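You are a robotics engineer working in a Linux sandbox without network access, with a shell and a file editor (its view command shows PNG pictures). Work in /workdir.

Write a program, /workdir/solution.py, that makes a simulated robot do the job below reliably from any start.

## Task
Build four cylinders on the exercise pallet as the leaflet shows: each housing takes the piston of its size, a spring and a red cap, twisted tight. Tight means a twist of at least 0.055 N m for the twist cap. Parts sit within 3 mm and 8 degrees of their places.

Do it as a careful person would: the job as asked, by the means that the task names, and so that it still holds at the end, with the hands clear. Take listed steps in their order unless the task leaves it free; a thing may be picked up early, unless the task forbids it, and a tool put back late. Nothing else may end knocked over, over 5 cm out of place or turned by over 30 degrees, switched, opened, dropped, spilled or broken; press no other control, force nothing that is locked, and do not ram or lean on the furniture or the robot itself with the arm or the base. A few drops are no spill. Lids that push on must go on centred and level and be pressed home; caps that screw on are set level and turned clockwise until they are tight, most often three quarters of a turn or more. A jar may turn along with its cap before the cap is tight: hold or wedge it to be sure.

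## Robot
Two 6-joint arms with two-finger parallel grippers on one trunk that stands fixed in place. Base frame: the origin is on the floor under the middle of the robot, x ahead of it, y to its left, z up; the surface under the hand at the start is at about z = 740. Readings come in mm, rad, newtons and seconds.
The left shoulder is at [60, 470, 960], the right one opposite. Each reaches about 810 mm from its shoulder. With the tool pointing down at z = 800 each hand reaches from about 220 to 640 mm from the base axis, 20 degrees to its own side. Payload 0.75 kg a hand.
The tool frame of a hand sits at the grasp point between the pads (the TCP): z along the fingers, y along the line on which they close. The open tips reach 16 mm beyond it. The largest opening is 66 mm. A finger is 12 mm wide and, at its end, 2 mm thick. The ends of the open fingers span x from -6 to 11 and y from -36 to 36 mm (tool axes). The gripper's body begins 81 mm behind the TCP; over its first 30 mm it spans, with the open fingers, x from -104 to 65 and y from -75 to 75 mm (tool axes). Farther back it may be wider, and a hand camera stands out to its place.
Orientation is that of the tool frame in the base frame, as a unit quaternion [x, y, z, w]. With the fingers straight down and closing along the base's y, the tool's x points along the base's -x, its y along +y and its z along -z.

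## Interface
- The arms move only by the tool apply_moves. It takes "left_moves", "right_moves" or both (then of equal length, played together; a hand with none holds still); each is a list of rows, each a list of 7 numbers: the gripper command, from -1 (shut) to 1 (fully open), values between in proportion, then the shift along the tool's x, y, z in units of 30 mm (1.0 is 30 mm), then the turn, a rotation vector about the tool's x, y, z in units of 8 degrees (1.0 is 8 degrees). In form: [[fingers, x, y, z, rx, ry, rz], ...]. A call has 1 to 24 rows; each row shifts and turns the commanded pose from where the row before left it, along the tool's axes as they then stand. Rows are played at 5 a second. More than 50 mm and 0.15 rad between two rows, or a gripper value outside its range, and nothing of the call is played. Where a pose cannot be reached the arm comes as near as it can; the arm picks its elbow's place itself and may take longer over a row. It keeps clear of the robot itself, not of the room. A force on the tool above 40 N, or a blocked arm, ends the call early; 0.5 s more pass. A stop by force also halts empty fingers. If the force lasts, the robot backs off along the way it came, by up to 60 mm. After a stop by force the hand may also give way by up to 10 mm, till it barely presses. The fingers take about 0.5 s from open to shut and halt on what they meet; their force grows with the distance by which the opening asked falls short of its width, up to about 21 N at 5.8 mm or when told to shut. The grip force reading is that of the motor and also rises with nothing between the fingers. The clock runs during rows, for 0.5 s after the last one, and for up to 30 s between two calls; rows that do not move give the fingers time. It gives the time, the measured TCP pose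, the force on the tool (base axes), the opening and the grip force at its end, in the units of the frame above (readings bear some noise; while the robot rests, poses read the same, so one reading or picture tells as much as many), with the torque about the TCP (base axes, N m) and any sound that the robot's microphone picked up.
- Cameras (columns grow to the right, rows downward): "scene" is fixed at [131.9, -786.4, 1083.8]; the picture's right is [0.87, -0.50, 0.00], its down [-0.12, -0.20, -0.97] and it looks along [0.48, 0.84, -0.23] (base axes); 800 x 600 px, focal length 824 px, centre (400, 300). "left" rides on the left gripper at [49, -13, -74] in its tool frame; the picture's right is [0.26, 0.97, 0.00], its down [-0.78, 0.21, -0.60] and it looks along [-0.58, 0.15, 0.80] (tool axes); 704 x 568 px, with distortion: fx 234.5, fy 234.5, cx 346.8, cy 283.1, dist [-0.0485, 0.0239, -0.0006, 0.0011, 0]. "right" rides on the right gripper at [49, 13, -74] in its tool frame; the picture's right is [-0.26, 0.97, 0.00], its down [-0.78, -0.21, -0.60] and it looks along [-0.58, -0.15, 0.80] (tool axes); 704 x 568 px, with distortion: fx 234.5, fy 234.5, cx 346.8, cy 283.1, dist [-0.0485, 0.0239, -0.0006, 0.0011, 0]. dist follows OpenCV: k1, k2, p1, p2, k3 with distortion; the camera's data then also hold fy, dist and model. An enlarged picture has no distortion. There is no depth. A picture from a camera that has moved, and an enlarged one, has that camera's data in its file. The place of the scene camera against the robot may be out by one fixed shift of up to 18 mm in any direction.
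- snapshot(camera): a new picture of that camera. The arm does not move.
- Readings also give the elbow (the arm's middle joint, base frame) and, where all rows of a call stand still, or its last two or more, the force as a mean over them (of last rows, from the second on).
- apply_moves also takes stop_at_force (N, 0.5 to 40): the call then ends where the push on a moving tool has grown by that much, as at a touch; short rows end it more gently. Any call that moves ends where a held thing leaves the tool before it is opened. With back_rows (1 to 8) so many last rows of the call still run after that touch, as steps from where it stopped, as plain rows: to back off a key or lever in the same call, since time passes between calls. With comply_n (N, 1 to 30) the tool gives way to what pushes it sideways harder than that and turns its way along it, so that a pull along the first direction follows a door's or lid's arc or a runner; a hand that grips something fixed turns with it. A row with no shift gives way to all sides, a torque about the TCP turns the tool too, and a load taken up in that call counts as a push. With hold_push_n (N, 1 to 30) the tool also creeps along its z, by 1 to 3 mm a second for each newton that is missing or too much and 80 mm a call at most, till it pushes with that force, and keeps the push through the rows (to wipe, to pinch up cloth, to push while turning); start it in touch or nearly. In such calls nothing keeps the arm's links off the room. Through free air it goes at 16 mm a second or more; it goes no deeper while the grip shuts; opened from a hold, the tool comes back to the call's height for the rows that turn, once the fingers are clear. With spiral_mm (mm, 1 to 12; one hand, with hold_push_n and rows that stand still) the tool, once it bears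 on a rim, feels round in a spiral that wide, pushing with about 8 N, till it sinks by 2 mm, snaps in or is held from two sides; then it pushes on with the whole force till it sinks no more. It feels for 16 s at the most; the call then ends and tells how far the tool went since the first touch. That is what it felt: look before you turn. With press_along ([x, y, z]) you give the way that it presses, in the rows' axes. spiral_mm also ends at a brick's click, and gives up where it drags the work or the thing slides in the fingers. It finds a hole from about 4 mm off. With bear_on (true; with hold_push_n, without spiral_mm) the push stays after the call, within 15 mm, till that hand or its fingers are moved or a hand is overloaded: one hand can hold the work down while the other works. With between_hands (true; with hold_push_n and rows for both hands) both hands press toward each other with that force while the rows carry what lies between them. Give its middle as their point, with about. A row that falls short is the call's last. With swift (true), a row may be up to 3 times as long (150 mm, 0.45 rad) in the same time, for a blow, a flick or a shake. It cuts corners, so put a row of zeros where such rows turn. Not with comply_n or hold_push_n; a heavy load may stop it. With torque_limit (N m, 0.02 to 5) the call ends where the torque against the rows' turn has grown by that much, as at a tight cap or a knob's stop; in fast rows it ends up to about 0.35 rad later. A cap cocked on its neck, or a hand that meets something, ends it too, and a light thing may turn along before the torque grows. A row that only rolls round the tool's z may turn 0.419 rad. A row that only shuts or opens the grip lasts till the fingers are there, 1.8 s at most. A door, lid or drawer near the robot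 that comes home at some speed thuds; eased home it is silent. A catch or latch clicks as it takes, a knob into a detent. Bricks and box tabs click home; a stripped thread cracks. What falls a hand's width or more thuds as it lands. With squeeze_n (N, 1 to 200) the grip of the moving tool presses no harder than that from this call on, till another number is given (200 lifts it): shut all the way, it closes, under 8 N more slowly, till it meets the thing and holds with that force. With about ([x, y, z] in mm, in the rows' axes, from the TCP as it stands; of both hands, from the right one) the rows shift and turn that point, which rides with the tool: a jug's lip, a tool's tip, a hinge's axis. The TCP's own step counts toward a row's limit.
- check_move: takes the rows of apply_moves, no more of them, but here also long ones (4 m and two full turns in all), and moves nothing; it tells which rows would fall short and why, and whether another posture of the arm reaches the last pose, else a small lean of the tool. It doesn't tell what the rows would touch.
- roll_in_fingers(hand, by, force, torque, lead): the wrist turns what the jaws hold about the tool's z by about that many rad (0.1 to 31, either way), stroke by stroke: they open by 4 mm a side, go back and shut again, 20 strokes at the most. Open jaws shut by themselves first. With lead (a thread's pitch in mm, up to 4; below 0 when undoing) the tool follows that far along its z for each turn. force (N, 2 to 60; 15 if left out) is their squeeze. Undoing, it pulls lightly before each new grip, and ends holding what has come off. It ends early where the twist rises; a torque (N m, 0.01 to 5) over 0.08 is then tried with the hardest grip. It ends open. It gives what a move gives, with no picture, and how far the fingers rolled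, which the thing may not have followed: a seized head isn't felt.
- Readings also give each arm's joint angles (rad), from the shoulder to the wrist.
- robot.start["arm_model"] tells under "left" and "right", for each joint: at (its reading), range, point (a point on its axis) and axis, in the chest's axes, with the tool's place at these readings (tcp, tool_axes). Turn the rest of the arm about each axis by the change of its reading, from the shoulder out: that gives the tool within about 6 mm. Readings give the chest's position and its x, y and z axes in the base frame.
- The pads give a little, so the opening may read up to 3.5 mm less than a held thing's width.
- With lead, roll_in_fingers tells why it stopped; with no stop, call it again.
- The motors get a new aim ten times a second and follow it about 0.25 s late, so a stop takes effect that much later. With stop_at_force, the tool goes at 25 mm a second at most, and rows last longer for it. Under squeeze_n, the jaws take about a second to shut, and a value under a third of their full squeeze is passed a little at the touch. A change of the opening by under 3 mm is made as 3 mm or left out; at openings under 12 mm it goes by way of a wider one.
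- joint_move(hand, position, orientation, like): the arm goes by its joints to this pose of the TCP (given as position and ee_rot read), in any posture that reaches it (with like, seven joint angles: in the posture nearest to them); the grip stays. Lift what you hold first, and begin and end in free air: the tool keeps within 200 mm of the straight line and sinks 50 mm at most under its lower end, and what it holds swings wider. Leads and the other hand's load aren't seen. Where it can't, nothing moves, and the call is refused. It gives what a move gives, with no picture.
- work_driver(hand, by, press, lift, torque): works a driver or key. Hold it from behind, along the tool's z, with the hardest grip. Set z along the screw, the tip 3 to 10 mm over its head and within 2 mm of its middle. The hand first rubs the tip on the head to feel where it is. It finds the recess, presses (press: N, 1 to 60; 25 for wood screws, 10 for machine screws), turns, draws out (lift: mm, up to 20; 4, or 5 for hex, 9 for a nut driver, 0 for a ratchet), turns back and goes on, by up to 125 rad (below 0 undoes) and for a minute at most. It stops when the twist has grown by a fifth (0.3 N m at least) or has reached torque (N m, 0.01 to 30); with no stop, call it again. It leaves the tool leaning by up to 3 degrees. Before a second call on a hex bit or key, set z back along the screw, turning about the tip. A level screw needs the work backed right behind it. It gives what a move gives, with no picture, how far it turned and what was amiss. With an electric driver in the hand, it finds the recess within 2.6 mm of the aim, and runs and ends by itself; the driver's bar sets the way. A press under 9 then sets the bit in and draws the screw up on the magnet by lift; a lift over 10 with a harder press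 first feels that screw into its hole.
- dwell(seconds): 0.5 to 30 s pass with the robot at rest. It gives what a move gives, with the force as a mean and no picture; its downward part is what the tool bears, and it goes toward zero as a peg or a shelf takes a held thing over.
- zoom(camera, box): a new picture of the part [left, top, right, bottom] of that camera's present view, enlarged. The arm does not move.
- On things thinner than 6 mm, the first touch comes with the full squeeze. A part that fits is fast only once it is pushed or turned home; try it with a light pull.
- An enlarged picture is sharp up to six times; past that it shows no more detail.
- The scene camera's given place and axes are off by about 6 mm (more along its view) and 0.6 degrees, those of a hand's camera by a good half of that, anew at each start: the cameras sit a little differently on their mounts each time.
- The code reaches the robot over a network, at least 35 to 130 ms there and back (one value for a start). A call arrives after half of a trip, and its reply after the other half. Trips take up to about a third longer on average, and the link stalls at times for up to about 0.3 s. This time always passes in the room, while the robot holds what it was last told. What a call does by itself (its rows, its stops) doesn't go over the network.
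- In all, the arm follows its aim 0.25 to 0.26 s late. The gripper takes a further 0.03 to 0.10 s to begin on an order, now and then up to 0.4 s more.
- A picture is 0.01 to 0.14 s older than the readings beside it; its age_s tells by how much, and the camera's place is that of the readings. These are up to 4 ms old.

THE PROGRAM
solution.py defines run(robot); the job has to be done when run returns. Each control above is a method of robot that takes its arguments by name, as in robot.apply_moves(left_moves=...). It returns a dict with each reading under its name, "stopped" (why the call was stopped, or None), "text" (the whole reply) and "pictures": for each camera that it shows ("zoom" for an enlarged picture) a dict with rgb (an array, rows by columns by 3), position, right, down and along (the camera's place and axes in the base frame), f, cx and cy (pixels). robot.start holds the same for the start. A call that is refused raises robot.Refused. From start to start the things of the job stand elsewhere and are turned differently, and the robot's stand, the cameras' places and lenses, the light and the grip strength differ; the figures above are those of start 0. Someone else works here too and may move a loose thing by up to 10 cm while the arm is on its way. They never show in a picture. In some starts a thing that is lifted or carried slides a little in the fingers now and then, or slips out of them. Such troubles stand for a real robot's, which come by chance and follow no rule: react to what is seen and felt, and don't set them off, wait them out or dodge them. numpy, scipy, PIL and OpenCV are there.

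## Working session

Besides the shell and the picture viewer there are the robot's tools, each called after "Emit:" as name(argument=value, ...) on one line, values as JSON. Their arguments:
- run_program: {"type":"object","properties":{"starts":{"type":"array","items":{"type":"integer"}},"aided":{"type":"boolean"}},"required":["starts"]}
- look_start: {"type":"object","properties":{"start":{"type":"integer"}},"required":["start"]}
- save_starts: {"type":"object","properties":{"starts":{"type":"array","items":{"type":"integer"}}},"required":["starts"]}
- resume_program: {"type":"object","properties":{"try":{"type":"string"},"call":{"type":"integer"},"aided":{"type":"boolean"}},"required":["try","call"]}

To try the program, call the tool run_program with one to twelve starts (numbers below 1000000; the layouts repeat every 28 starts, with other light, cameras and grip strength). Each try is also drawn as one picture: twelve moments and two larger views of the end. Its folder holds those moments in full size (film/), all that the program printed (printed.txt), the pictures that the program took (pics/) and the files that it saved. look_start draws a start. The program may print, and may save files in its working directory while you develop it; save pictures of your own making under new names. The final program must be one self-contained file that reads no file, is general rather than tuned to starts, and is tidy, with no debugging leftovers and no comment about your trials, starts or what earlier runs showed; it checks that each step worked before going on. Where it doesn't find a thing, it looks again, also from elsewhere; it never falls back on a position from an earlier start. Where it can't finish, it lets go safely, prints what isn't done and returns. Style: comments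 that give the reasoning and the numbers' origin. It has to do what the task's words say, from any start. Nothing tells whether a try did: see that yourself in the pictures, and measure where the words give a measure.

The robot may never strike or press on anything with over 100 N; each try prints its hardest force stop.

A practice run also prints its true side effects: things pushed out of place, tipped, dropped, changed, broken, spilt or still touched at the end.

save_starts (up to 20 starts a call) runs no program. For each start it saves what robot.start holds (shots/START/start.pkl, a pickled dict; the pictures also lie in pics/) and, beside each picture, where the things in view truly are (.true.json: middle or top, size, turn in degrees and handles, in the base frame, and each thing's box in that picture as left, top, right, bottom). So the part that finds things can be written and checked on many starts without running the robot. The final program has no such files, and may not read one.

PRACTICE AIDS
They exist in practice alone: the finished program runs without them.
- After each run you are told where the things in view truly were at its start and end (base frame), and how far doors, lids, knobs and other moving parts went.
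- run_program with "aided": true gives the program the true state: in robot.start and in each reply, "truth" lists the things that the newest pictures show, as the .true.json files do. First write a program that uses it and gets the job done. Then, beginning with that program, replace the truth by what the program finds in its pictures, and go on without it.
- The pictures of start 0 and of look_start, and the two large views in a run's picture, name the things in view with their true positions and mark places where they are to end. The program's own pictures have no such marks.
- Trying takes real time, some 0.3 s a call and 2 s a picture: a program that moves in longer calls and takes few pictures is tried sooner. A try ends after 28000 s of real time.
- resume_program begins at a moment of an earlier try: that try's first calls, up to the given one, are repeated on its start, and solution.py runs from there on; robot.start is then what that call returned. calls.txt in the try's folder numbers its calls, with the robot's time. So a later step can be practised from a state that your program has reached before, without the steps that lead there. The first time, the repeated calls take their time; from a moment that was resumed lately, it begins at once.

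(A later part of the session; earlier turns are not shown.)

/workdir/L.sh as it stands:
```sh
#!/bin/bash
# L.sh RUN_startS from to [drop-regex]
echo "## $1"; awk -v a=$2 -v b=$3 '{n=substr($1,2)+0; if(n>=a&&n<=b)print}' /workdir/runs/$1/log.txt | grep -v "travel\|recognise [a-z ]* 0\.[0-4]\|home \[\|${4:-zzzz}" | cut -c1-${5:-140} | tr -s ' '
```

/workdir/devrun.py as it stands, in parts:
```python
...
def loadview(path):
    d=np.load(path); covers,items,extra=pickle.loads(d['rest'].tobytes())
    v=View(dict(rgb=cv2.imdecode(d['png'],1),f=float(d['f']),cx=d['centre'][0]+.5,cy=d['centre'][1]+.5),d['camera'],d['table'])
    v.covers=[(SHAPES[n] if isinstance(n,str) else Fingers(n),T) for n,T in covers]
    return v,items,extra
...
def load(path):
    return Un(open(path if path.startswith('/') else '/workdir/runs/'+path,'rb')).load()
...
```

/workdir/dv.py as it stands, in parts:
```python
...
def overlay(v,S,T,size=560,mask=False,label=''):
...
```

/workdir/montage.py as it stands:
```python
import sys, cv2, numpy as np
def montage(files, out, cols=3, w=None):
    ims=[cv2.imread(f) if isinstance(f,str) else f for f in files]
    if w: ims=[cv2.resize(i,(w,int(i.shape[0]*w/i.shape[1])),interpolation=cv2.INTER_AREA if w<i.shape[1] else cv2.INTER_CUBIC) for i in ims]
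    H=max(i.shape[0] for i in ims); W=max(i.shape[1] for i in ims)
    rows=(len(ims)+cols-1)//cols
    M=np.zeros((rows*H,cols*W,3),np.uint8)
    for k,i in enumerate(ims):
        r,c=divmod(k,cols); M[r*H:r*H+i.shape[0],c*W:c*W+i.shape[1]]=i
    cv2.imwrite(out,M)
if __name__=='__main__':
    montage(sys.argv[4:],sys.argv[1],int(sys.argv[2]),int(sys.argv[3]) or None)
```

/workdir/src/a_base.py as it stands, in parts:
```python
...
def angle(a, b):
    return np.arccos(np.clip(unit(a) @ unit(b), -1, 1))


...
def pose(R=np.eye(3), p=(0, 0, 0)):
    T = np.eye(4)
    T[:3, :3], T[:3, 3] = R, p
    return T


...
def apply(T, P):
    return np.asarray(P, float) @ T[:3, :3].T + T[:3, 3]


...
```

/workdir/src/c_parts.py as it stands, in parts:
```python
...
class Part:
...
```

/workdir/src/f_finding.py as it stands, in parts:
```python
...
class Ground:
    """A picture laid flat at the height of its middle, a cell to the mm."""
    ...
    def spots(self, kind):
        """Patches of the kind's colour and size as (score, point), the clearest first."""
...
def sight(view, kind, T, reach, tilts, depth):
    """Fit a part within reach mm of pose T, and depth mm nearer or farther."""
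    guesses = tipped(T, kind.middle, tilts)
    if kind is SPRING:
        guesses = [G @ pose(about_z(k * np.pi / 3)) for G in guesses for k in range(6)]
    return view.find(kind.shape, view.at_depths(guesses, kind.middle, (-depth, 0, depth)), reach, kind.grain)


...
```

```bash
cd /workdir && cat src/g_calibration.py src/h_planning.py
```

```text
from f_finding import *  # DEV
# ---------------------------------------------------------------- calibration
# The readings are degrees away from the truth. The errors behave like fixed
# offsets of the joints, so a few looks at the pallet find them for this start.


class Unfinished(Exception):
    """The job cannot go on."""


def viewpoint(arm, p):
    """A pose from which the camera looks down on p from 240 mm, clear of the fingers."""
    for lean in range(10, 50, 5):
        R = leaning(arm.bearing(p), lean * DEG)
        H = pose(R, p - R @ (arm.mount()[:3, 3] + 240 * about_y(-7 * DEG)[:, 2]))
        if arm.reaches(H) and apply(H, hand_points(66))[:, 0].min() > BODY:
            return H
    return None


def sweep(arm, H):
    arm.follow(arm.arc(arm.joints(H)))


def see_own_fingers(arm):
    """Find where the camera sits against the fingertips."""
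    offsets = []
    for opening in (20, 40, 30, 50):
        arm.fingers(opening)
        view = arm.look(arm.hand[:3, 3], 52)
        view.covers = []
        guesses = view.at_depths([arm.hand], np.zeros(3), np.arange(-12, 13, 2))
        score, T = view.find(Fingers(arm.width), guesses, 15, 0.4)
        note("fingers", arm.side, score, (inv(arm.hand) @ T)[:3, 3])  # DEV
        if score > 0.5:
            offsets.append((inv(arm.hand) @ T)[:3, 3])
        if len(offsets) == 2:
            arm.given_mount = shifted(arm.given_mount, -np.mean(offsets, 0))
            return arm.fingers(66)
    raise Unfinished(f"the {arm.side} camera does not show its fingers")


def see_table(arm):
    """Take the colour of the bare table under the hand."""
    ground = Ground(arm.look(), np.array([*arm.hand[:2, 3], TABLE]), 60)
    arm.table = np.median(ground.rgb[ground.seen], 0)


def seek_pallet(view, places):
    """Fit the pallet near one of these places, allowing for an arm that is not yet calibrated."""
    def fit(p, reach):
        guesses = [G for turn in range(-9, 10, 3) for G in tipped(pose(about_z(turn * DEG), p), np.zeros(3), ((0, 1), (4, 4)))]
        score, T = view.find(PALLET, view.at_depths(guesses, np.zeros(3), (-14, -7, 0, 7, 14)), reach, 1.5, keep=8)
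        # Two pockets alone would also fit one row further on, so most of the plate must show.
        return score * min(1, view.shows(apply(T, PALLET.top[:, :3])).mean() / 0.8), T

    score, T = max((fit(p, 45) for p in places), key=SCORE)
    # Away from where a search began the perspective is another, so it begins anew where it ended.
    again = fit(view.eye + (T[:3, 3] - view.eye) * (PLATE - view.eye[2]) / (T[2, 3] - view.eye[2]), 15)
    return max((score, T), again, key=SCORE)


def find_pallet(arm):
    """Look down on the table in front of the trunk, from the middle outward.
    Gives the picture that shows the pallet, and its pose."""
    for x, y in itertools.product((520, 420, 620), (40, 150, -70)):
        H = viewpoint(arm, np.array([x, y, TABLE + 25]))
        if H is not None:
            sweep(arm, H)
            view = arm.look([x, y, PLATE], 150)
            score, T = seek_pallet(view, [np.array([x, y + dy, PLATE]) for dy in (0, 50, -50)])
            note("pallet", score, T[:3, 3], rotvec(T[:3, :3]) / DEG)  # DEV
            if score > 0.55:
                return view, T
    raise Unfinished(f"the {arm.side} camera did not find the pallet")


def adjust(arms, sightings, pallet):
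    """Choose both arms' errors and the pallet's place so that all sightings
    (arm, joints, pallet in the camera's frame) agree. Gives the pallet's pose."""
    spread = np.r_[[3 * DEG] * 3, [6 * DEG] * 3, [DEG] * 3, [3.0] * 3]  # of the errors, weighed against 1 mm

    def pallet_at(x):
        return pose(about_z(x[26]), [x[24], x[25], PLATE])

    def misses(x):
        out = [x[:12] / spread, x[12:24] / spread]
        for arm, q, seen in sightings:
            errors = x[12 * arms.index(arm):][:12]
            H = arm.hand_at(q, errors)
            off = pallet_at(x) @ inv(H @ arm.mount(errors) @ seen)
            out += [apply(off, H[:3, 3]) - H[:3, 3], 2.5 * rotvec(off[:3, :3]) / DEG]
        return np.concatenate(out)

    start = np.r_[arms[0].errors, arms[1].errors, pallet[:2, 3], np.arctan2(pallet[1, 0], pallet[0, 0])]
    fit = least_squares(misses, start, loss="soft_l1", x_scale="jac")
    arms[0].errors, arms[1].errors = fit.x[:12], fit.x[12:24]
    adjust.rms = np.sqrt(np.mean(fit.fun[24:] ** 2))  # DEV
    return pallet_at(fit.x)


def calibrate(arms):
    """Gives the pallet's pose. The first arm ends at home, the second over the pallet."""
    for arm in arms:
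        sweep(arm, arm.home)
        see_table(arm)
        see_own_fingers(arm)
    sightings = []
    for arm in arms:
        view, T = find_pallet(arm)
        sightings.append((arm, arm.q, inv(view.camera) @ T))
        pallet, count = adjust(arms, sightings, T), 0
        # Turn, lean and roll in degrees, and height: each works other joints.
        for turn, lean, roll, height in ((0, 25, 35, 70), (0, 25, -35, 70), (-30, 42, 0, 60), (30, 42, 0, 60),
                                         (0, 30, 0, 60), (15, 35, 15, 80), (-15, 35, -15, 80)):
            R = leaning(arm.bearing(pallet[:3, 3]) + turn * DEG, lean * DEG, roll * DEG)
            H = pose(R, pallet[:3, 3] - R @ [15, 0, height / np.cos(lean * DEG)])
            if count < 4 and arm.reaches(H):
                sweep(arm, H)
                view = arm.look(pallet[:3, 3], 100)
                score, T = view.find(PALLET, [pallet], 15, 1.0)
                if score < 0.65:
                    score, T = seek_pallet(view, [pallet[:3, 3]])
                note("pallet", arm.side, score, T[:3, 3], rotvec(T[:3, :3]) / DEG)  # DEV
                if score > 0.55:
                    sightings.append((arm, arm.q, inv(view.camera) @ T))
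                    pallet, count = adjust(arms, sightings, pallet), count + 1
        if count < 3:
            raise Unfinished(f"the {arm.side} camera did not make out the pallet")
        if arm is arms[0]:
            sweep(arm, arm.home)
    note("calibrated", adjust.rms, pallet[:3, 3], np.arctan2(pallet[1, 0], pallet[0, 0]) / DEG, [a.errors[:9] / DEG for a in arms])  # DEV
    return pallet
from g_calibration import *  # DEV
# ---------------------------------------------------------------- planning
# The fingers always close across a part's axis. What counts then is the pitch,
# the angle between the hand and that axis: it is the hand's lean once the part
# is upright, and the far pockets are within reach only with a good lean.

PRESS = 22.0  # N on a cap while it is turned; with the joints' friction it stays short of the stop at 40
SPREAD = 28  # the fingers' opening on a cap's top, which leaves each 4 mm to its edge
STAGES = ((-175, 0), (-175, -65), (-175, 65), (-230, 0))  # bare table that both arms reach, from the pallet


@dataclass
class Grasp:
    cost: float
    arm: Arm
    hand: np.ndarray
    way: np.ndarray  # the way in, per mm of height
    span: float
    opening: float


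def gripping(kind, turn, pitch, past):
    """The hand's pose in the part's frame."""
    R = leaning(turn, pitch)
    return pose(R, UP * kind.grip + R @ [-kind.aside * np.sin(pitch), 0, past])


def carrying(X, foot, az, tilt, toward):
    """The pose of a hand that leans toward az and puts the foot of a part
    held as X there, the part's top tipped toward another azimuth."""
    R = swing(X[:3, 2], UP)
    R = rot(tilt * level(toward + np.pi / 2)) @ about_z(az + np.pi / 2 - np.arctan2(R[1, 1], R[0, 1])) @ R
    return pose(R, foot - R @ X[:3, 3])


def strain(arm, H):
    """A cost for a pose: the forearm's roll is the softest joint, near a straight wrist
    or elbow small steps take large turns, the shoulder ends soon, and a hand turned round comes in backward."""
    q = arm.joints(H)
    return 1.2 * abs(q[3]) + np.maximum([0.45 - q[4], 0.9 - q[2], q[1] - 1.16, abs(q[5]) - 0.8], 0) @ [7, 4, 80, 0.8]


def reaches_along(arm, H, way):
    return all(arm.reaches(shifted(H, -way * back)) for back in (-3, 40))


def way_in(room, arm, kind, X, pocket):
    """The best (cost, azimuth of the hand) for setting in a part held as X; None if there is none."""
    floor, options = room.floor(pocket), []
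    for turn in np.arange(-70, 71, 10) * DEG:
        az = arm.bearing(floor) + turn
        H = carrying(X, floor + UP * kind.safe, az, kind.dip, arm.bearing(floor))
        lean = angle(H[:3, 2], -UP) / DEG  # past 50 degrees the camera is too low to see into the housing
        if lean < 50 and reaches_along(arm, H, arm.slant(floor)):
            options.append((2 * abs(turn) + strain(arm, H) + 0.4 * max(0, lean - 40), az, H))
    for cost, az, H in sorted(options, key=SCORE):
        if room.clearance(apply(H, hand_points(kind.width + 14)), room.built[pocket]) > 3:
            return cost, az
    return None


def frames(part):
    """The part's frame with its y level; for a spring, with either end as its top."""
    axis = part.pose[:3, 2]
    for z in (axis, -axis) if part.kind is SPRING else (axis,):
        y = unit(np.cross(UP, z)) if abs(z[2]) < 0.9999 else np.array([0, 1.0, 0])
        yield pose(np.c_[np.cross(y, z), y, z], part.middle - z * part.kind.middle[2])


def proper_grips(room, arm, part, pocket):
    """The hand's poses that take the part as it is set in, as (cost of the way onward, pose, width)."""
    kind = part.kind
    past = -3 if kind in ROD_ENDS and part.lowest > PLATE - 10 else kind.past  # a piston wedged in its bore shows only its end
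    # Straight in if it can be, and with some degrees to spare; else by way of
    # the table, where a part can be stood up, or at the least turned round.
    direct = {pitch: way_in(room, arm, kind, inv(gripping(kind, 0, pitch * DEG, past)), pocket) for pitch in range(5, 60, 5)}
    onward = {pitch: 22 for pitch in range(-110, 111, 10)}
    onward |= {pitch: 12 + 0.2 * max(0, abs(pitch - 25) - 30) for pitch in range(-30, 71, 5)}
    onward |= {pitch: route[0] + (12, 1, 0)[sum(bool(direct.get(pitch + d)) for d in (-5, 5))]
               for pitch, route in direct.items() if route}
    for F, turn, pitch in itertools.product(frames(part), range(0, 360, 15), onward):
        H = F @ gripping(kind, turn * DEG, pitch * DEG, past)
        lean = angle(H[:3, 2], -UP)
        if lean < 53 * DEG and abs(H[2, 1]) < 0.52:  # else the camera or a fingertip would touch the table
            if part.lies:  # a leaning fingertip then reaches low enough with its corner
                H = F @ gripping(kind, turn * DEG, pitch * DEG, kind.past * (1 - np.sin(lean) - abs(H[2, 1])))
            yield onward[pitch], H, kind.width


def makeshift_grips(part):
    """The same for grips that only serve to fetch a lying part from where the hand can hardly turn: end to
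    end, or on a piston's disc. The fingers close on a level line, their lower corners 2.2 mm over the table.
    If they close askew, the part turns or is held by its corners."""
    heading = np.arctan2(part.pose[1, 2], part.pose[0, 2])
    leans = np.outer([1, -1], [10, 20, 30, 35, 40, 43, 45, 47, 49]).ravel() * DEG
    for (height, span, turn), side, askew, lean in itertools.product(
            part.kind.makeshifts if part.lies else (), (0, 180), range(-42, 43, 7), leans):
        az = heading + (turn + side + askew) * DEG
        p = apply(part.pose, UP * height) + 4 * np.sin(lean) * level(az)
        p[2] = max(part.lowest + 2.2 + 5.05 * abs(np.sin(lean)), 0 if turn else p[2] - 3)
        yield 26 + 0.008 * askew ** 2, pose(leaning(az, lean), p), span


def overturning_grips(part):
    """The same for a part that stands on its head. The hand leans as far as it can, so that it
    can turn the part by a right angle. The fingertips' lower corners are just past the part's axis."""
    for az, lean in itertools.product(range(0, 360, 15), (-48, -45, -42, 42, 45, 48) if part.flipped else ()):
        R, ahead = leaning(az * DEG, lean * DEG), np.sign(lean)
        corner = np.array([*part.middle[:2], part.lowest + 2.2]) + 0.5 * ahead * level(az * DEG)
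        yield 26 + (48 - abs(lean)) / 2, pose(R, corner - 5.05 * ahead * R[:, 0]), part.kind.width


def approach(room, arm, part, H, span):
    """The best way in and opening for the hand's pose H, as a Grasp; None if it would hit something."""
    p, best = H[:3, 3], None
    ways = arm.slant(p), arm.slant(p, 0.3), H[:3, 2] / -H[2, 2], -UP
    for (i, way), (j, spare) in itertools.product(enumerate(ways), enumerate((16, 11, 7))):
        cost = 0.4 * i + 0.6 * j
        if (best and cost >= best.cost) or not reaches_along(arm, H, way):
            continue
        P = apply(H, hand_points(span + spare))
        P = np.concatenate([P - way * back for back in (0, 4, 8, 13, 19, 27, 38)])
        hard, soft = room.clearance(P, [part]), part.headroom(P)
        own = part.distance(P)
        # The edge of the board or a hose only nudges a finger aside.
        cost += 2.5 * max(0, 4 - hard) + 1.5 * max(0, 3 - soft) + 1.5 * max(0, 3.5 - own)
        if hard > 1 and soft > -4 and own > 1 and (not best or cost < best.cost):
            best = Grasp(cost, arm, H, way, span, span + spare)
    return best


def plan(room, arms, part, pocket):
    """The best grasp on a part that is meant for this pocket; None if there is none."""
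    options, best = [], None
    for arm in arms:
        for cost, H, span in (*proper_grips(room, arm, part, pocket), *makeshift_grips(part), *overturning_grips(part)):
            if arm.reaches(H):
                again = sum(apart(H, failed)[1] < 25 * DEG for failed in room.tried_on(part))
                cost += strain(arm, H) + 8 * abs(H[2, 1]) + 2 * abs(angle(H[:3, 2], -UP) - 22 * DEG) + 5 * again
                options.append((cost, arm, H, span))
    for cost, arm, H, span in sorted(options, key=SCORE):
        if best and cost >= best.cost:
            break
        grasp = approach(room, arm, part, H, span)
        if grasp and (not best or grasp.cost + cost < best.cost):
            best = grasp
            best.cost += cost
    return best


def way_down(room, arms, arm, pocket):
    """The hand's pose that sets the held part down on the table for a better
    grasp: on its foot, or so nearly that it rights itself, or else lying."""
    kind, X = arm.held.kind, arm.held.pose
    stages = [apply(room.pallet, [x, y, TABLE - PLATE]) for x, y in STAGES]
    space = [min([70] + [norm(part.middle - p) for part in room.loose]) for p in stages]
    stages = [p for p, free in zip(stages, space) if free == max(space)]
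    lying = sorted(itertools.product(range(-16, 33, 8), range(-36, 37, 12)), key=norm)
    standing = [(tilt, 0) for tilt in range(0, kind.rights + 1, 6)]
    for tilt, spin in standing + [(kind.tilts[-1][0] + more, spin) for more, spin in lying]:
        stands = tilt <= kind.rights
        R = about_y(tilt * DEG) @ about_z(spin * DEG - np.arctan2(X[2, 1], X[2, 0]))  # tipped so as to bring the hand upright
        options = []
        for stage in stages if stands else stages[:1]:
            parts = [Part(kind, pose(about_z(az * DEG) @ R, stage)) for az in range(0, 360, 20)]
            poses = [shifted(part.pose, UP * (TABLE - part.lowest)) @ inv(X) for part in parts]
            poses = sorted((H for H in poses if reaches_along(arm, H, -UP)
                            and room.clearance(apply(H, hand_points(arm.span + 14))) > 1.2), key=lambda H: strain(arm, H))
            for H in poses[:1] if stands else poses:  # a standing part is the same from all sides
                grasp = plan(room, arms, Part(kind, pose(p=stage) if stands else H @ X), pocket)
                options.append((strain(arm, H) + (grasp.cost if grasp else 99), H))
        if options:
            return min(options, key=SCORE)[1]
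    return None


def lookout(room, arms, pocket):
    """An arm and its pose for a slanting look into a pocket's housing, between the fingers. The first arm is preferred."""
    top, options = room.floor(pocket) + 25 * UP, []
    for arm, lean in itertools.product(arms, range(15, 45, 5)):
        R = leaning(arm.bearing(top), lean * DEG)
        H = pose(R, top - 50 * R[:, 2])
        if arm.reaches(H):
            options.append((lean + 8 * strain(arm, H) + 7 * arms.index(arm), arm, H))
    return min(options, key=SCORE)[1:]


def strokes(room, arms, pocket):
    """The arm, and its poses 4 degrees apart, for turning this pocket's cap by 52 degrees
    clockwise. The first arm is preferred. A leaning fingertip bears with its lower corner."""
    top, options = apply(room.built[pocket][-1].pose, UP * CAP.shape.height), []
    for arm, lean, turn in itertools.product(arms, range(15, 50, 5), range(-30, 31, 10)):
        axes = [leaning(arm.bearing(top) + (turn + a) * DEG, lean * DEG) for a in range(26, -27, -4)]
        poses = [pose(R, top - R @ [5.05, 0, 0]) for R in axes]
        if all(reaches_along(arm, H, arm.slant(top)) and within(inverse(arm.side, arm.bearing_down(H, PRESS)), RANGES)
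               and room.clearance(apply(H, hand_points(SPREAD)), room.built[pocket]) > 3 for H in (poses[0], poses[-1])):
            cost = max(strain(arm, H) for H in poses) + abs(turn * DEG) + abs(lean - 25) * DEG + 1.5 * arms.index(arm)
            options.append((cost, arm, poses))
    if not options:
        raise Unfinished("neither hand can twist a cap")
    return min(options, key=SCORE)[1:]
```

```bash
cd /workdir && cat devrun.py && cat go.sh && cat x2.py && cat t77.py && cat dv.py && cat build.py
```

```text
# dev harness
import sys; sys.path.insert(0,'/workdir/src')
import pickle,os,glob,json,time,traceback
import a_base
from i_job import *
import c_parts
TIMES=[]
SHAPES={**{k.name:k.shape for k in KINDS},**{k.name+' bulk':k.bulk for k in KINDS},'pallet':PALLET,'blue end':ROD_ENDS[BLUE],'brass end':ROD_ENDS[BRASS]}
a_base.NAMES.update({id(S):n for n,S in SHAPES.items()})
KIND={k.name:k for k in KINDS}
def loadview(path):
    d=np.load(path); covers,items,extra=pickle.loads(d['rest'].tobytes())
    v=View(dict(rgb=cv2.imdecode(d['png'],1),f=float(d['f']),cx=d['centre'][0]+.5,cy=d['centre'][1]+.5),d['camera'],d['table'])
    v.covers=[(SHAPES[n] if isinstance(n,str) else Fingers(n),T) for n,T in covers]
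    return v,items,extra
class Counted:
    def __init__(s,robot,n=0): s.__dict__.update(r=robot,n=n,start=robot.start,Refused=robot.Refused)
    def __getattr__(s,name):
        if name.startswith('__'): raise AttributeError(name)
        def f(**k):
            if s.n>LIMIT[0]: raise Stop()
            s.n+=1; t=time.time(); r=getattr(s.r,name)(**k); rows=len(k.get('left_moves',k.get('right_moves',[])))
            TIMES.append((name,rows,time.time()-t,len(r.get('pictures',{}))))
            if r.get('stopped'): note('STOPPED',r['stopped'])
            if 'truth' in r and name=='zoom': TRUTH[0]=r['truth']
            if r.get('sound'): note('SOUND',r['sound'])
            return r
        return f
    def __getstate__(s): return {'n':s.n}
    def __setstate__(s,d): s.__dict__.update(d)
TRUTH=[None]
_note=a_base.note
def true_line(near):
    T=TRUTH[0]
    if T is None: return ''
    things=T['things'] if isinstance(T,dict) else T
    D={t['name'].split()[-1]:t for t in things if norm(np.array(t['centre'][:2])-near[:2])<30}
    s=' '.join(f"{k}{np.array(t['centre'][:2],int)} t{t['tilt']} z{np.array(t['foot_top_z'],int)}" for k,t in D.items() if k in('cap','housing'))
    return s+(' yaw %d REL %d'%(D['housing']['yaw'],(D['cap']['yaw']-D['housing']['yaw'])%360) if 'cap' in D and 'housing' in D else '')
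_look=Arm.look
def look(arm,point=None,half=None):
    v=_look(arm,point,half)
    if point is not None and TRUTH[0] is not None and 800<point[2]<830:
        s=true_line(np.array(point))
        if 'REL' in s: note('      TRUE',s)
    return v
Arm.look=look
class Stop(BaseException): pass
class Pk(pickle.Pickler):
    def persistent_id(s,o): return o.name if isinstance(o,Kind) else None
class Un(pickle.Unpickler):
    def find_class(s,m,n): return super().find_class('i_job' if n=='Part' else m,n)
    def persistent_load(s,n): return [k for k in KINDS if k.name==n][0]
STOP=[None]; LIMIT=[10**6]; BUDGET=[170]; T0=time.time()
def checkpoint(job,name):
    rb=job.arms[0].robot
    for a in job.arms: a.reply={k:v for k,v in a.reply.items() if k!='pictures'}
    with open(f"ck_{name.replace(' ','_')}.pkl",'wb') as f: Pk(f).dump(job)
    note('=====',name,'t',int(job.arm.reply['time_s']),'real',int(time.time()-T0))
    LIMIT[0]=rb.n+BUDGET[0]
    if STOP[0] and name.startswith(STOP[0]): raise Stop()
Job.checkpoint=checkpoint
def load(path):
    return Un(open(path if path.startswith('/') else '/workdir/runs/'+path,'rb')).load()
def start_no(): return int(os.getcwd().split('start')[-1].split('_')[0])
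def main(robot,resume=None,stop=None,work=None):
    STOP[0]=stop
    if resume:
        job=load(resume); rb=job.arms[0].robot; rb.__dict__.update(r=robot,start=robot.start,Refused=robot.Refused)
    else:
        rb=Counted(robot); job=Job(rb)
    a_base.ROBOT[0]=rb
    try:
        (work or Job.work)(job); job.leave(); job.report(); print('DONE')
    except Stop: print('stop')
    except Exception:
        e=traceback.format_exc(); note(e); print(e[-200:])
    for n in {t[0] for t in TIMES}: note(n,len([t for t in TIMES if t[0]==n]),'rows',sum(t[1] for t in TIMES if t[0]==n),'time',sum(t[2] for t in TIMES if t[0]==n))
    note('cpu',time.process_time())
    print('calls',rb.n,'real',int(time.time()-T0))
# ---- chaos: drop the held part somewhere on its way, to practise the recovery
CHAOS={'p':0,'left':0,'kinds':None,'rng':None}
_play=Arm.play
def play(arm,aims,**o):
    C=CHAOS
    if arm.held and C['left']>0 and len(aims)>6 and (C['kinds'] is None or arm.held.kind.name.split()[-1] in C['kinds']) and C['rng'].random()<C['p']:
        C['left']-=1; k=int(C['rng'].integers(4,len(aims)))
        _play(arm,aims[:k],**o); op=arm.opening
        note('CHAOS drop',arm.held.kind.name,arm.load.middle)
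        arm.opening=min(66,arm.span+10); _play(arm,[arm.aim]*3); arm.opening=op; _play(arm,[arm.aim]*4)
        arm.reply['stopped']='chaos: the held thing left the tool'
        raise Mishap(arm.reply['stopped'])
    return _play(arm,aims,**o)
Arm.play=play
def chaos(p,left,kinds=None,seed=0):
    CHAOS.update(p=p,left=left,kinds=kinds,rng=np.random.default_rng(start_no()+seed)); BUDGET[0]=300
#!/bin/bash
# go.sh [resume-run ck] stop
if [ $# -ge 3 ]; then R="resume='$1/ck_$2.pkl',"; grep "===== ${2//_/ }" runs/$1/log.txt; S=$3; else R=""; S=$1; fi
printf "import sys; sys.path.insert(0,'/workdir')\nimport devrun\ndef run(robot): devrun.main(robot,${R}stop='$S')\n" > /workdir/solution.py
cd /workdir; python3 -c "import devrun"
from devrun import *
def sync(job,side):
    for a in job.arms: a.read(a.robot.start)
    arm=job.arm=[a for a in job.arms if a.side==side][0]
    arm.aim=arm.aim_for(arm.q+arm.sag); arm.opening=arm.width; arm.anchor()
def work(job):
    sync(job,'left')
    job.room.loose=[p for p in job.room.loose if p.kind is not BRASS]; job.room.build_in('far left',BRASS)
    job.carry_out('far left',1)
# upright caps / housings: old fit vs new model, and flipped false fits
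from dv import *
import random
random.seed(1)
OLD=Turned("red", [(4.9, 20, 4.4, 7.2), (5.2, 19.2, 4.4, 8), (4.9, 14, 0, 7.2)],[(20, 4.4, 0), (20, 7.2, 0), (4.9, 7.4, 1)], [(20, 4.4, 7.2)], 1.5)
for tag in sys.argv[1:]:
    F=glob.glob('runs/054_*/x*_%s.npz'%tag); random.shuffle(F); n={}
    for f in F:
        if sum(n.values())>=(70 if tag=='rec' else 24): break
        d=np.load(f); items=pickle.loads(d['rest'].tobytes())[1]
        name=items[0][0]
        if not(name=='red cap' or (tag=='rec' and 'housing' in name)) or n.get(name,0)>=25: continue
        v,items,_=loadview(f); k=KIND[name]; T=items[0][1]
        s0=v.refine(OLD if k is CAP else k.shape,T,(2,))[0]
        if s0<.5: continue
        n[name]=n.get(name,0)+1
        s1=v.refine(k.shape,T,(2,))[0]
        out=''
        if tag=='rec':
            p=apply(T,k.middle); p=v.eye+(p-v.eye)*(757-v.eye[2])/(p[2]-v.eye[2])
            s2,T2=sight(v,k,pose(p=p-k.middle),10,[(180,1)],7); out='flip %.2f worth %.2f'%(s2,s2*k.odds)
        print(tag,f[9:23],name[:6],'t%d'%(angle(T[:3,2],UP)/DEG),'%.2f %.2f'%(s0,s1),out,'!!!' if out and s2*k.odds>s1-.1 else '')
from devrun import *
from montage import montage
def overlay(v,S,T,size=560,mask=False,label=''):
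    s,T2=v.refine(S,T,(2,)); P,uv,n,miss,w=v.last
    c=(uv.min(0)+uv.max(0))/2; h=max(np.ptp(uv,axis=0).max()*.62,50); k=size/(2*h)
    M=np.array([[k,0,size/2-k*c[0]],[0,k,size/2-k*c[1]]])
    rgb=(255*(v.rgb/255.)**.7).astype(np.uint8)
    if mask and S.colour: rgb=np.where(v.beside(S.colour)[...,None]>0,rgb,rgb//2+np.array([0,50,60],np.uint8))
    im=cv2.warpAffine(rgb[:,:,::-1].copy(),M,(size,size),flags=cv2.INTER_CUBIC)
    for u,ww in zip(uv,w): cv2.circle(im,tuple(np.round(M@[*u,1]).astype(int)),2,(0,int(255*ww),int(255*(1-ww))),-1)
    cv2.putText(im,'%s %.2f n%d'%(label,s,len(w)),(5,18),0,.55,(255,255,255),2)
    return im
import re,glob
out=['''"""Builds four cylinders on the exercise pallet: housings, pistons, springs, then caps twisted tight.

The arms are soft and their readings are degrees off, so the program first calibrates each arm and its
camera on the pallet. It finds parts by colour, fits their outlines in enlarged pictures, and measures
each again before it grasps it, in the fingers, and in its place. Lengths are in mm, in the base frame.
"""
''']
for f in sorted(glob.glob('/workdir/src/[a-z]_*.py')):
    s=re.sub(r'# DEV-BEGIN.*?# DEV-END\n','',open(f).read(),flags=re.S)
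    s=''.join(l for l in s.splitlines(True) if not l.rstrip().endswith('# DEV'))
    s=s.replace('#FINAL ','').replace(' as mishap:',':')
    out.append(s.strip('\n')+'\n')
open('/workdir/final.py','w').write(out[0]+'\n\n'.join(out[1:]))
```

```bash
cd /workdir && ./L.sh 060_start285 60 140 'home|travel' 200; cat mk.py crop.py ed.py sm.sh
```

```text
## 060_start285
#61 MISHAP chaos: the held thing left the tool
#66 recognise silver housing 0.80 [486.8 407.2 759.7] tilt 0.24 low 747.07 tint 0.94
#67 recognise silver housing 0.54 [502.7 479.8 725.5] tilt 73.41 low 702.78 tint 0.26
#71 recognise silver housing 0.79 [486.7 407. 759.8] tilt 0.15 low 747.21 tint 0.90
#71 grasp left cost 1.53 lean 20.00 pitch 20.00 way [ 0.6 0.1 -1. ] span 40 open 56
#73 watch silver housing 0.84 moved [ 0.2 -1.2 0.1] tilt 0.20 low 747.31
#77 watch silver housing 0.80 moved [-0.2 -0.3 -0.4] tilt 0.31 low 746.90
#78 shut miss [ 1.1 -0.9 0.2] w 39.10
#80 CHAOS drop silver housing [559.5 282.2 835.3]
#82 MISHAP chaos: the held thing left the tool
#102 recognise silver housing 0.52 [473. 148.4 727.2] tilt 72.33 low 704.37 tint 0.94
#110 recognise silver housing 0.56 [714.1 185.7 770.9] tilt 80.35 low 749.11 tint 0.96
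#114 GONE silver housing [714.1 185.7 770.9]
#122 recognise silver housing 0.50 [743.3 73.4 769.4] tilt 86.00 low 748.71 tint 0.48
#128 recognise silver housing 0.54 [715. 248.8 765.6] tilt 86.93 low 745.00 tint 0.91
#129 recognise silver housing 0.50 [719.4 171.7 763.8] tilt 79.14 low 741.84 tint 0.62
import cv2,numpy as np,sys,glob
ims=[]; W=int(sys.argv[1]); C=1600//W
for a in sys.argv[2:]:
    r,n=a.split(':'); f=glob.glob('runs/%s*/x%04d_*.jpg'%(r,int(n)))[0]
    im=cv2.imread(f); im=(255*(im/255.)**.7).astype(np.uint8); im=cv2.resize(im,(W,W*568//704),interpolation=cv2.INTER_AREA); cv2.putText(im,r[-3:]+f.split('/')[-1][1:-4],(5,18),0,.55,(255,255,255),2); ims.append(im)
while len(ims)%C and len(ims)>C: ims.append(0*ims[0])
cv2.imwrite('v/m.png',np.vstack([np.hstack(ims[i:i+C]) for i in range(0,len(ims),C)]))
import sys
from dv import *
ims=[]
for a in sys.argv[1:]:
    r,n=a.split(':'); f=glob.glob('runs/%s*/x%04d_*.npz'%(r,int(n)))[0]
    v,items,extra=loadview(f); n,T=items[0]; p=T[:3,3]+UP*(20 if 'hous' in n else 0); c=v.pixel(p); h=24*v.f/v.depth(p); size=400;k=size/(2*h)
    M=np.array([[k,0,size/2-k*c[0]],[0,k,size/2-k*c[1]]])
    im=cv2.warpAffine((255*(v.rgb/255.)**.6).astype(np.uint8)[:,:,::-1].copy(),M,(size,size),flags=cv2.INTER_CUBIC)
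    for u in v.outline(SHAPES[n],T)[1][::3]: cv2.circle(im,tuple(np.round(M@[*u,1]).astype(int)),1,(255,0,255),-1)
    cv2.putText(im,a[-7:]+os.path.basename(f)[5:-4],(5,18),0,.55,(255,255,255),2); ims.append(im)
montage(ims,'v/m.png',min(4,len(ims)))
def sub(p,*pairs):
    p='/workdir/src/'+p; s=open(p).read()
    for a,b in pairs:
        assert s.count(a)==1,(p,a,s.count(a))
        s=s.replace(a,b)
    open(p,'w').write(s)
def block(p,start,end,new):
    p='/workdir/src/'+p; s=open(p).read(); assert s.count(start)==1,(p,start,s.count(start)); i=s.index(start); j=s.index(end,i) if end else len(s)
    open(p,'w').write(s[:i]+new+s[j:])
#!/bin/bash
for d in /workdir/runs/${1}_*; do echo "## $(basename $d) $(grep '=====' $d/log.txt | tail -1) $(grep cpu $d/log.txt | cut -d' ' -f2-)"; grep "MISHAP\|CHAOS\|SOUND\|GONE\|astray\|False\|Error\|Unfinished\|spare -\|LAG" $d/log.txt | cut -c1-${2:-110} | uniq -f1 | head -${3:-14}; grep GAIN $d/log.txt | cut -d' ' -f4- | tr '\n' '|'; echo; done
```

```bash
cd /workdir && ls runs/060_start285/x00[6-9]* && cat > t80.py <<'E'
from dv import *
job=load('060_start285/ck_0_far_left.pkl'); room=job.room
print(room.pallet[:3,3])
for n in (86,90,94,98):
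  for f in glob.glob('runs/060_start285/x%04d_scan.npz'%n):
    v,_,_=loadview(f)
    c=v.eye+v.camera[:3,2]*(757-v.eye[2])/v.camera[2,2]
    print(f,v.eye)
    g=Ground(v,np.array([559.5,282.2,757.]),120)
    for k in (SILVER,YELLOW): print(k.name,[(round(float(s),2),p) for s,p in g.spots(k)])
    if n==86:
        im=g.rgb[:,:,::-1].copy(); m=im.copy(); m[g.colour['silver']&g.seen]=(255,0,255); m[~g.seen]=0
        cv2.imwrite('v/m.png',cv2.resize(np.hstack([im,m]),None,fx=3,fy=3))
E
python3 t80.py; grep "^#8[0-9]\|^#9[0-9]" runs/060_start285/log.txt | cut -c1-150
```

```text
runs/060_start285/x0065_scan.jpg
runs/060_start285/x0065_scan.npz
runs/060_start285/x0066_rec.jpg
runs/060_start285/x0066_rec.npz
runs/060_start285/x0067_rec.jpg
runs/060_start285/x0067_rec.npz
runs/060_start285/x0068_rec.jpg
runs/060_start285/x0068_rec.npz
runs/060_start285/x0070_scan.jpg
runs/060_start285/x0070_scan.npz
runs/060_start285/x0071_rec.jpg
runs/060_start285/x0071_rec.npz
runs/060_start285/x0073_watch.jpg
runs/060_start285/x0073_watch.npz
runs/060_start285/x0077_watch.jpg
runs/060_start285/x0077_watch.npz
runs/060_start285/x0086_scan.jpg
runs/060_start285/x0086_scan.npz
runs/060_start285/x0087_rec.jpg
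runs/060_start285/x0087_rec.npz
runs/060_start285/x0088_rec.jpg
runs/060_start285/x0088_rec.npz
runs/060_start285/x0089_rec.jpg
runs/060_start285/x0089_rec.npz
runs/060_start285/x0090_rec.jpg
runs/060_start285/x0090_rec.npz
runs/060_start285/x0092_scan.jpg
runs/060_start285/x0092_scan.npz
runs/060_start285/x0094_scan.jpg
runs/060_start285/x0094_scan.npz
runs/060_start285/x0096_scan.jpg
runs/060_start285/x0096_scan.npz
runs/060_start285/x0097_rec.jpg
runs/060_start285/x0097_rec.npz
runs/060_start285/x0099_scan.jpg
runs/060_start285/x0099_scan.npz
[522.8  78.8 792.7]
runs/060_start285/x0086_scan.npz [496.6 308.1 984.8]
silver housing [(0.99, array([568.5, 268.2, 757. ])), (0.43, array([602.5, 162.2, 757. ]))]
yellow housing [(0.99, array([564.5, 310.2, 757. ]))]
runs/060_start285/x0094_scan.npz [415.9 313.8 986.1]
silver housing [(0.46, array([461.5, 162.2, 757. ]))]
yellow housing [(0.99, array([563.5, 308.2, 757. ]))]
#80 CHAOS drop silver housing [559.5 282.2 835.3]
#82 MISHAP chaos: the held thing left the tool
#84   travel left [553.5 303.  909.3] lift 0 rows 5 q [-0.3  0.5  1.3 -0.   1.2  0.1]
#87   recognise silver housing 0.41 [565.9 268.8 760.8] tilt 94.51 low 739.93 tint 1.00
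#88   recognise silver housing 0.20 [608.9 157.  765.9] tilt 89.46 low 745.77 tint 0.88
#89   recognise silver housing 0.26 [589.2 146.1 755.8] tilt 92.01 low 735.35 tint 0.48
#90   recognise black spring 0.31 [577.5 252.2 739.9] tilt 98.34 low 731.70 tint 1.00
#90   travel left [553.5 303.  909.3] lift 0 rows 2 q [-0.3  0.5  1.3 -0.   1.2  0.1]
#92   travel left [474.7 303.4 909.3] lift 0 rows 5 q [-0.4  0.3  1.7 -0.   1.   0.1]
#94   travel left [551.  371.9 909.3] lift 0 rows 5 q [-0.2  0.4  1.4 -0.   1.1  0.1]
#97   recognise silver housing 0.36 [564.8 267.6 758.5] tilt 107.83 low 735.62 tint 0.96
#97   travel left [555.9 233.7 909.3] lift 0 rows 6 q [-0.4  0.6  1.1 -0.   1.2  0.1]
```

View /workdir/v/m.png

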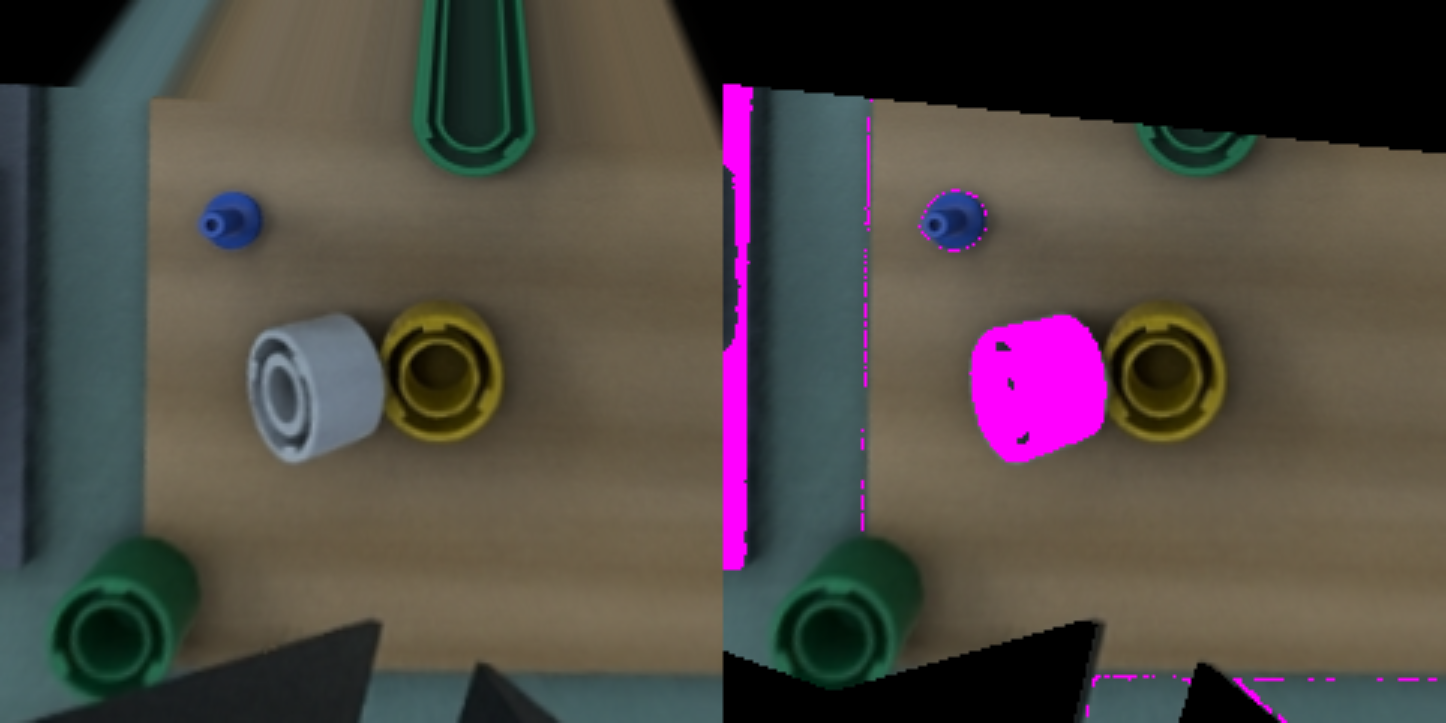

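```bash
cd /workdir && cat > t81.py <<'E'
from dv import *
ims=[]
for n in (87,97):
    v,items,_=loadview('runs/060_start285/x%04d_rec.npz'%n)
    k=SILVER; T=items[0][1]
    ims.append(overlay(v,k.shape,T,400,label='old'))
    p=apply(T,k.middle); p=v.eye+(p-v.eye)*(760-v.eye[2])/(p[2]-v.eye[2])
    for tl,dp in (((90,12),7),((90,24),7),((90,24),14)):
        t=time.time(); s,T2=sight(v,k,pose(p=p-k.middle),10,[tl],dp); print(n,tl,dp,s,Part(k,T2).middle,angle(T2[:3,2],UP)/DEG,time.time()-t)
        ims.append(overlay(v,k.shape,T2,400,label=str(tl)))
montage(ims,'v/m.png',4)
E
OMP_NUM_THREADS=1 python3 t81.py
```

```text
87 (90, 12) 7 0.42611506385345504 [565.1 269.2 761.6] 97.05637720531746 0.2141566276550293
87 (90, 24) 7 0.42611506385345504 [565.1 269.2 761.6] 97.05637720531746 0.26217150688171387
87 (90, 24) 14 0.42611506385345504 [565.1 269.2 761.6] 97.05637720531746 0.29337525367736816
97 (90, 12) 7 0.4033842676346653 [564.5 268.9 764.6] 80.64296282368585 0.21032381057739258
97 (90, 24) 7 0.5046846156959991 [562.6 269.7 769.9] 72.77264377018665 0.2757844924926758
97 (90, 24) 14 0.5018303174472445 [562.8 269.5 769.6] 72.61536625198589 0.28712987899780273
```

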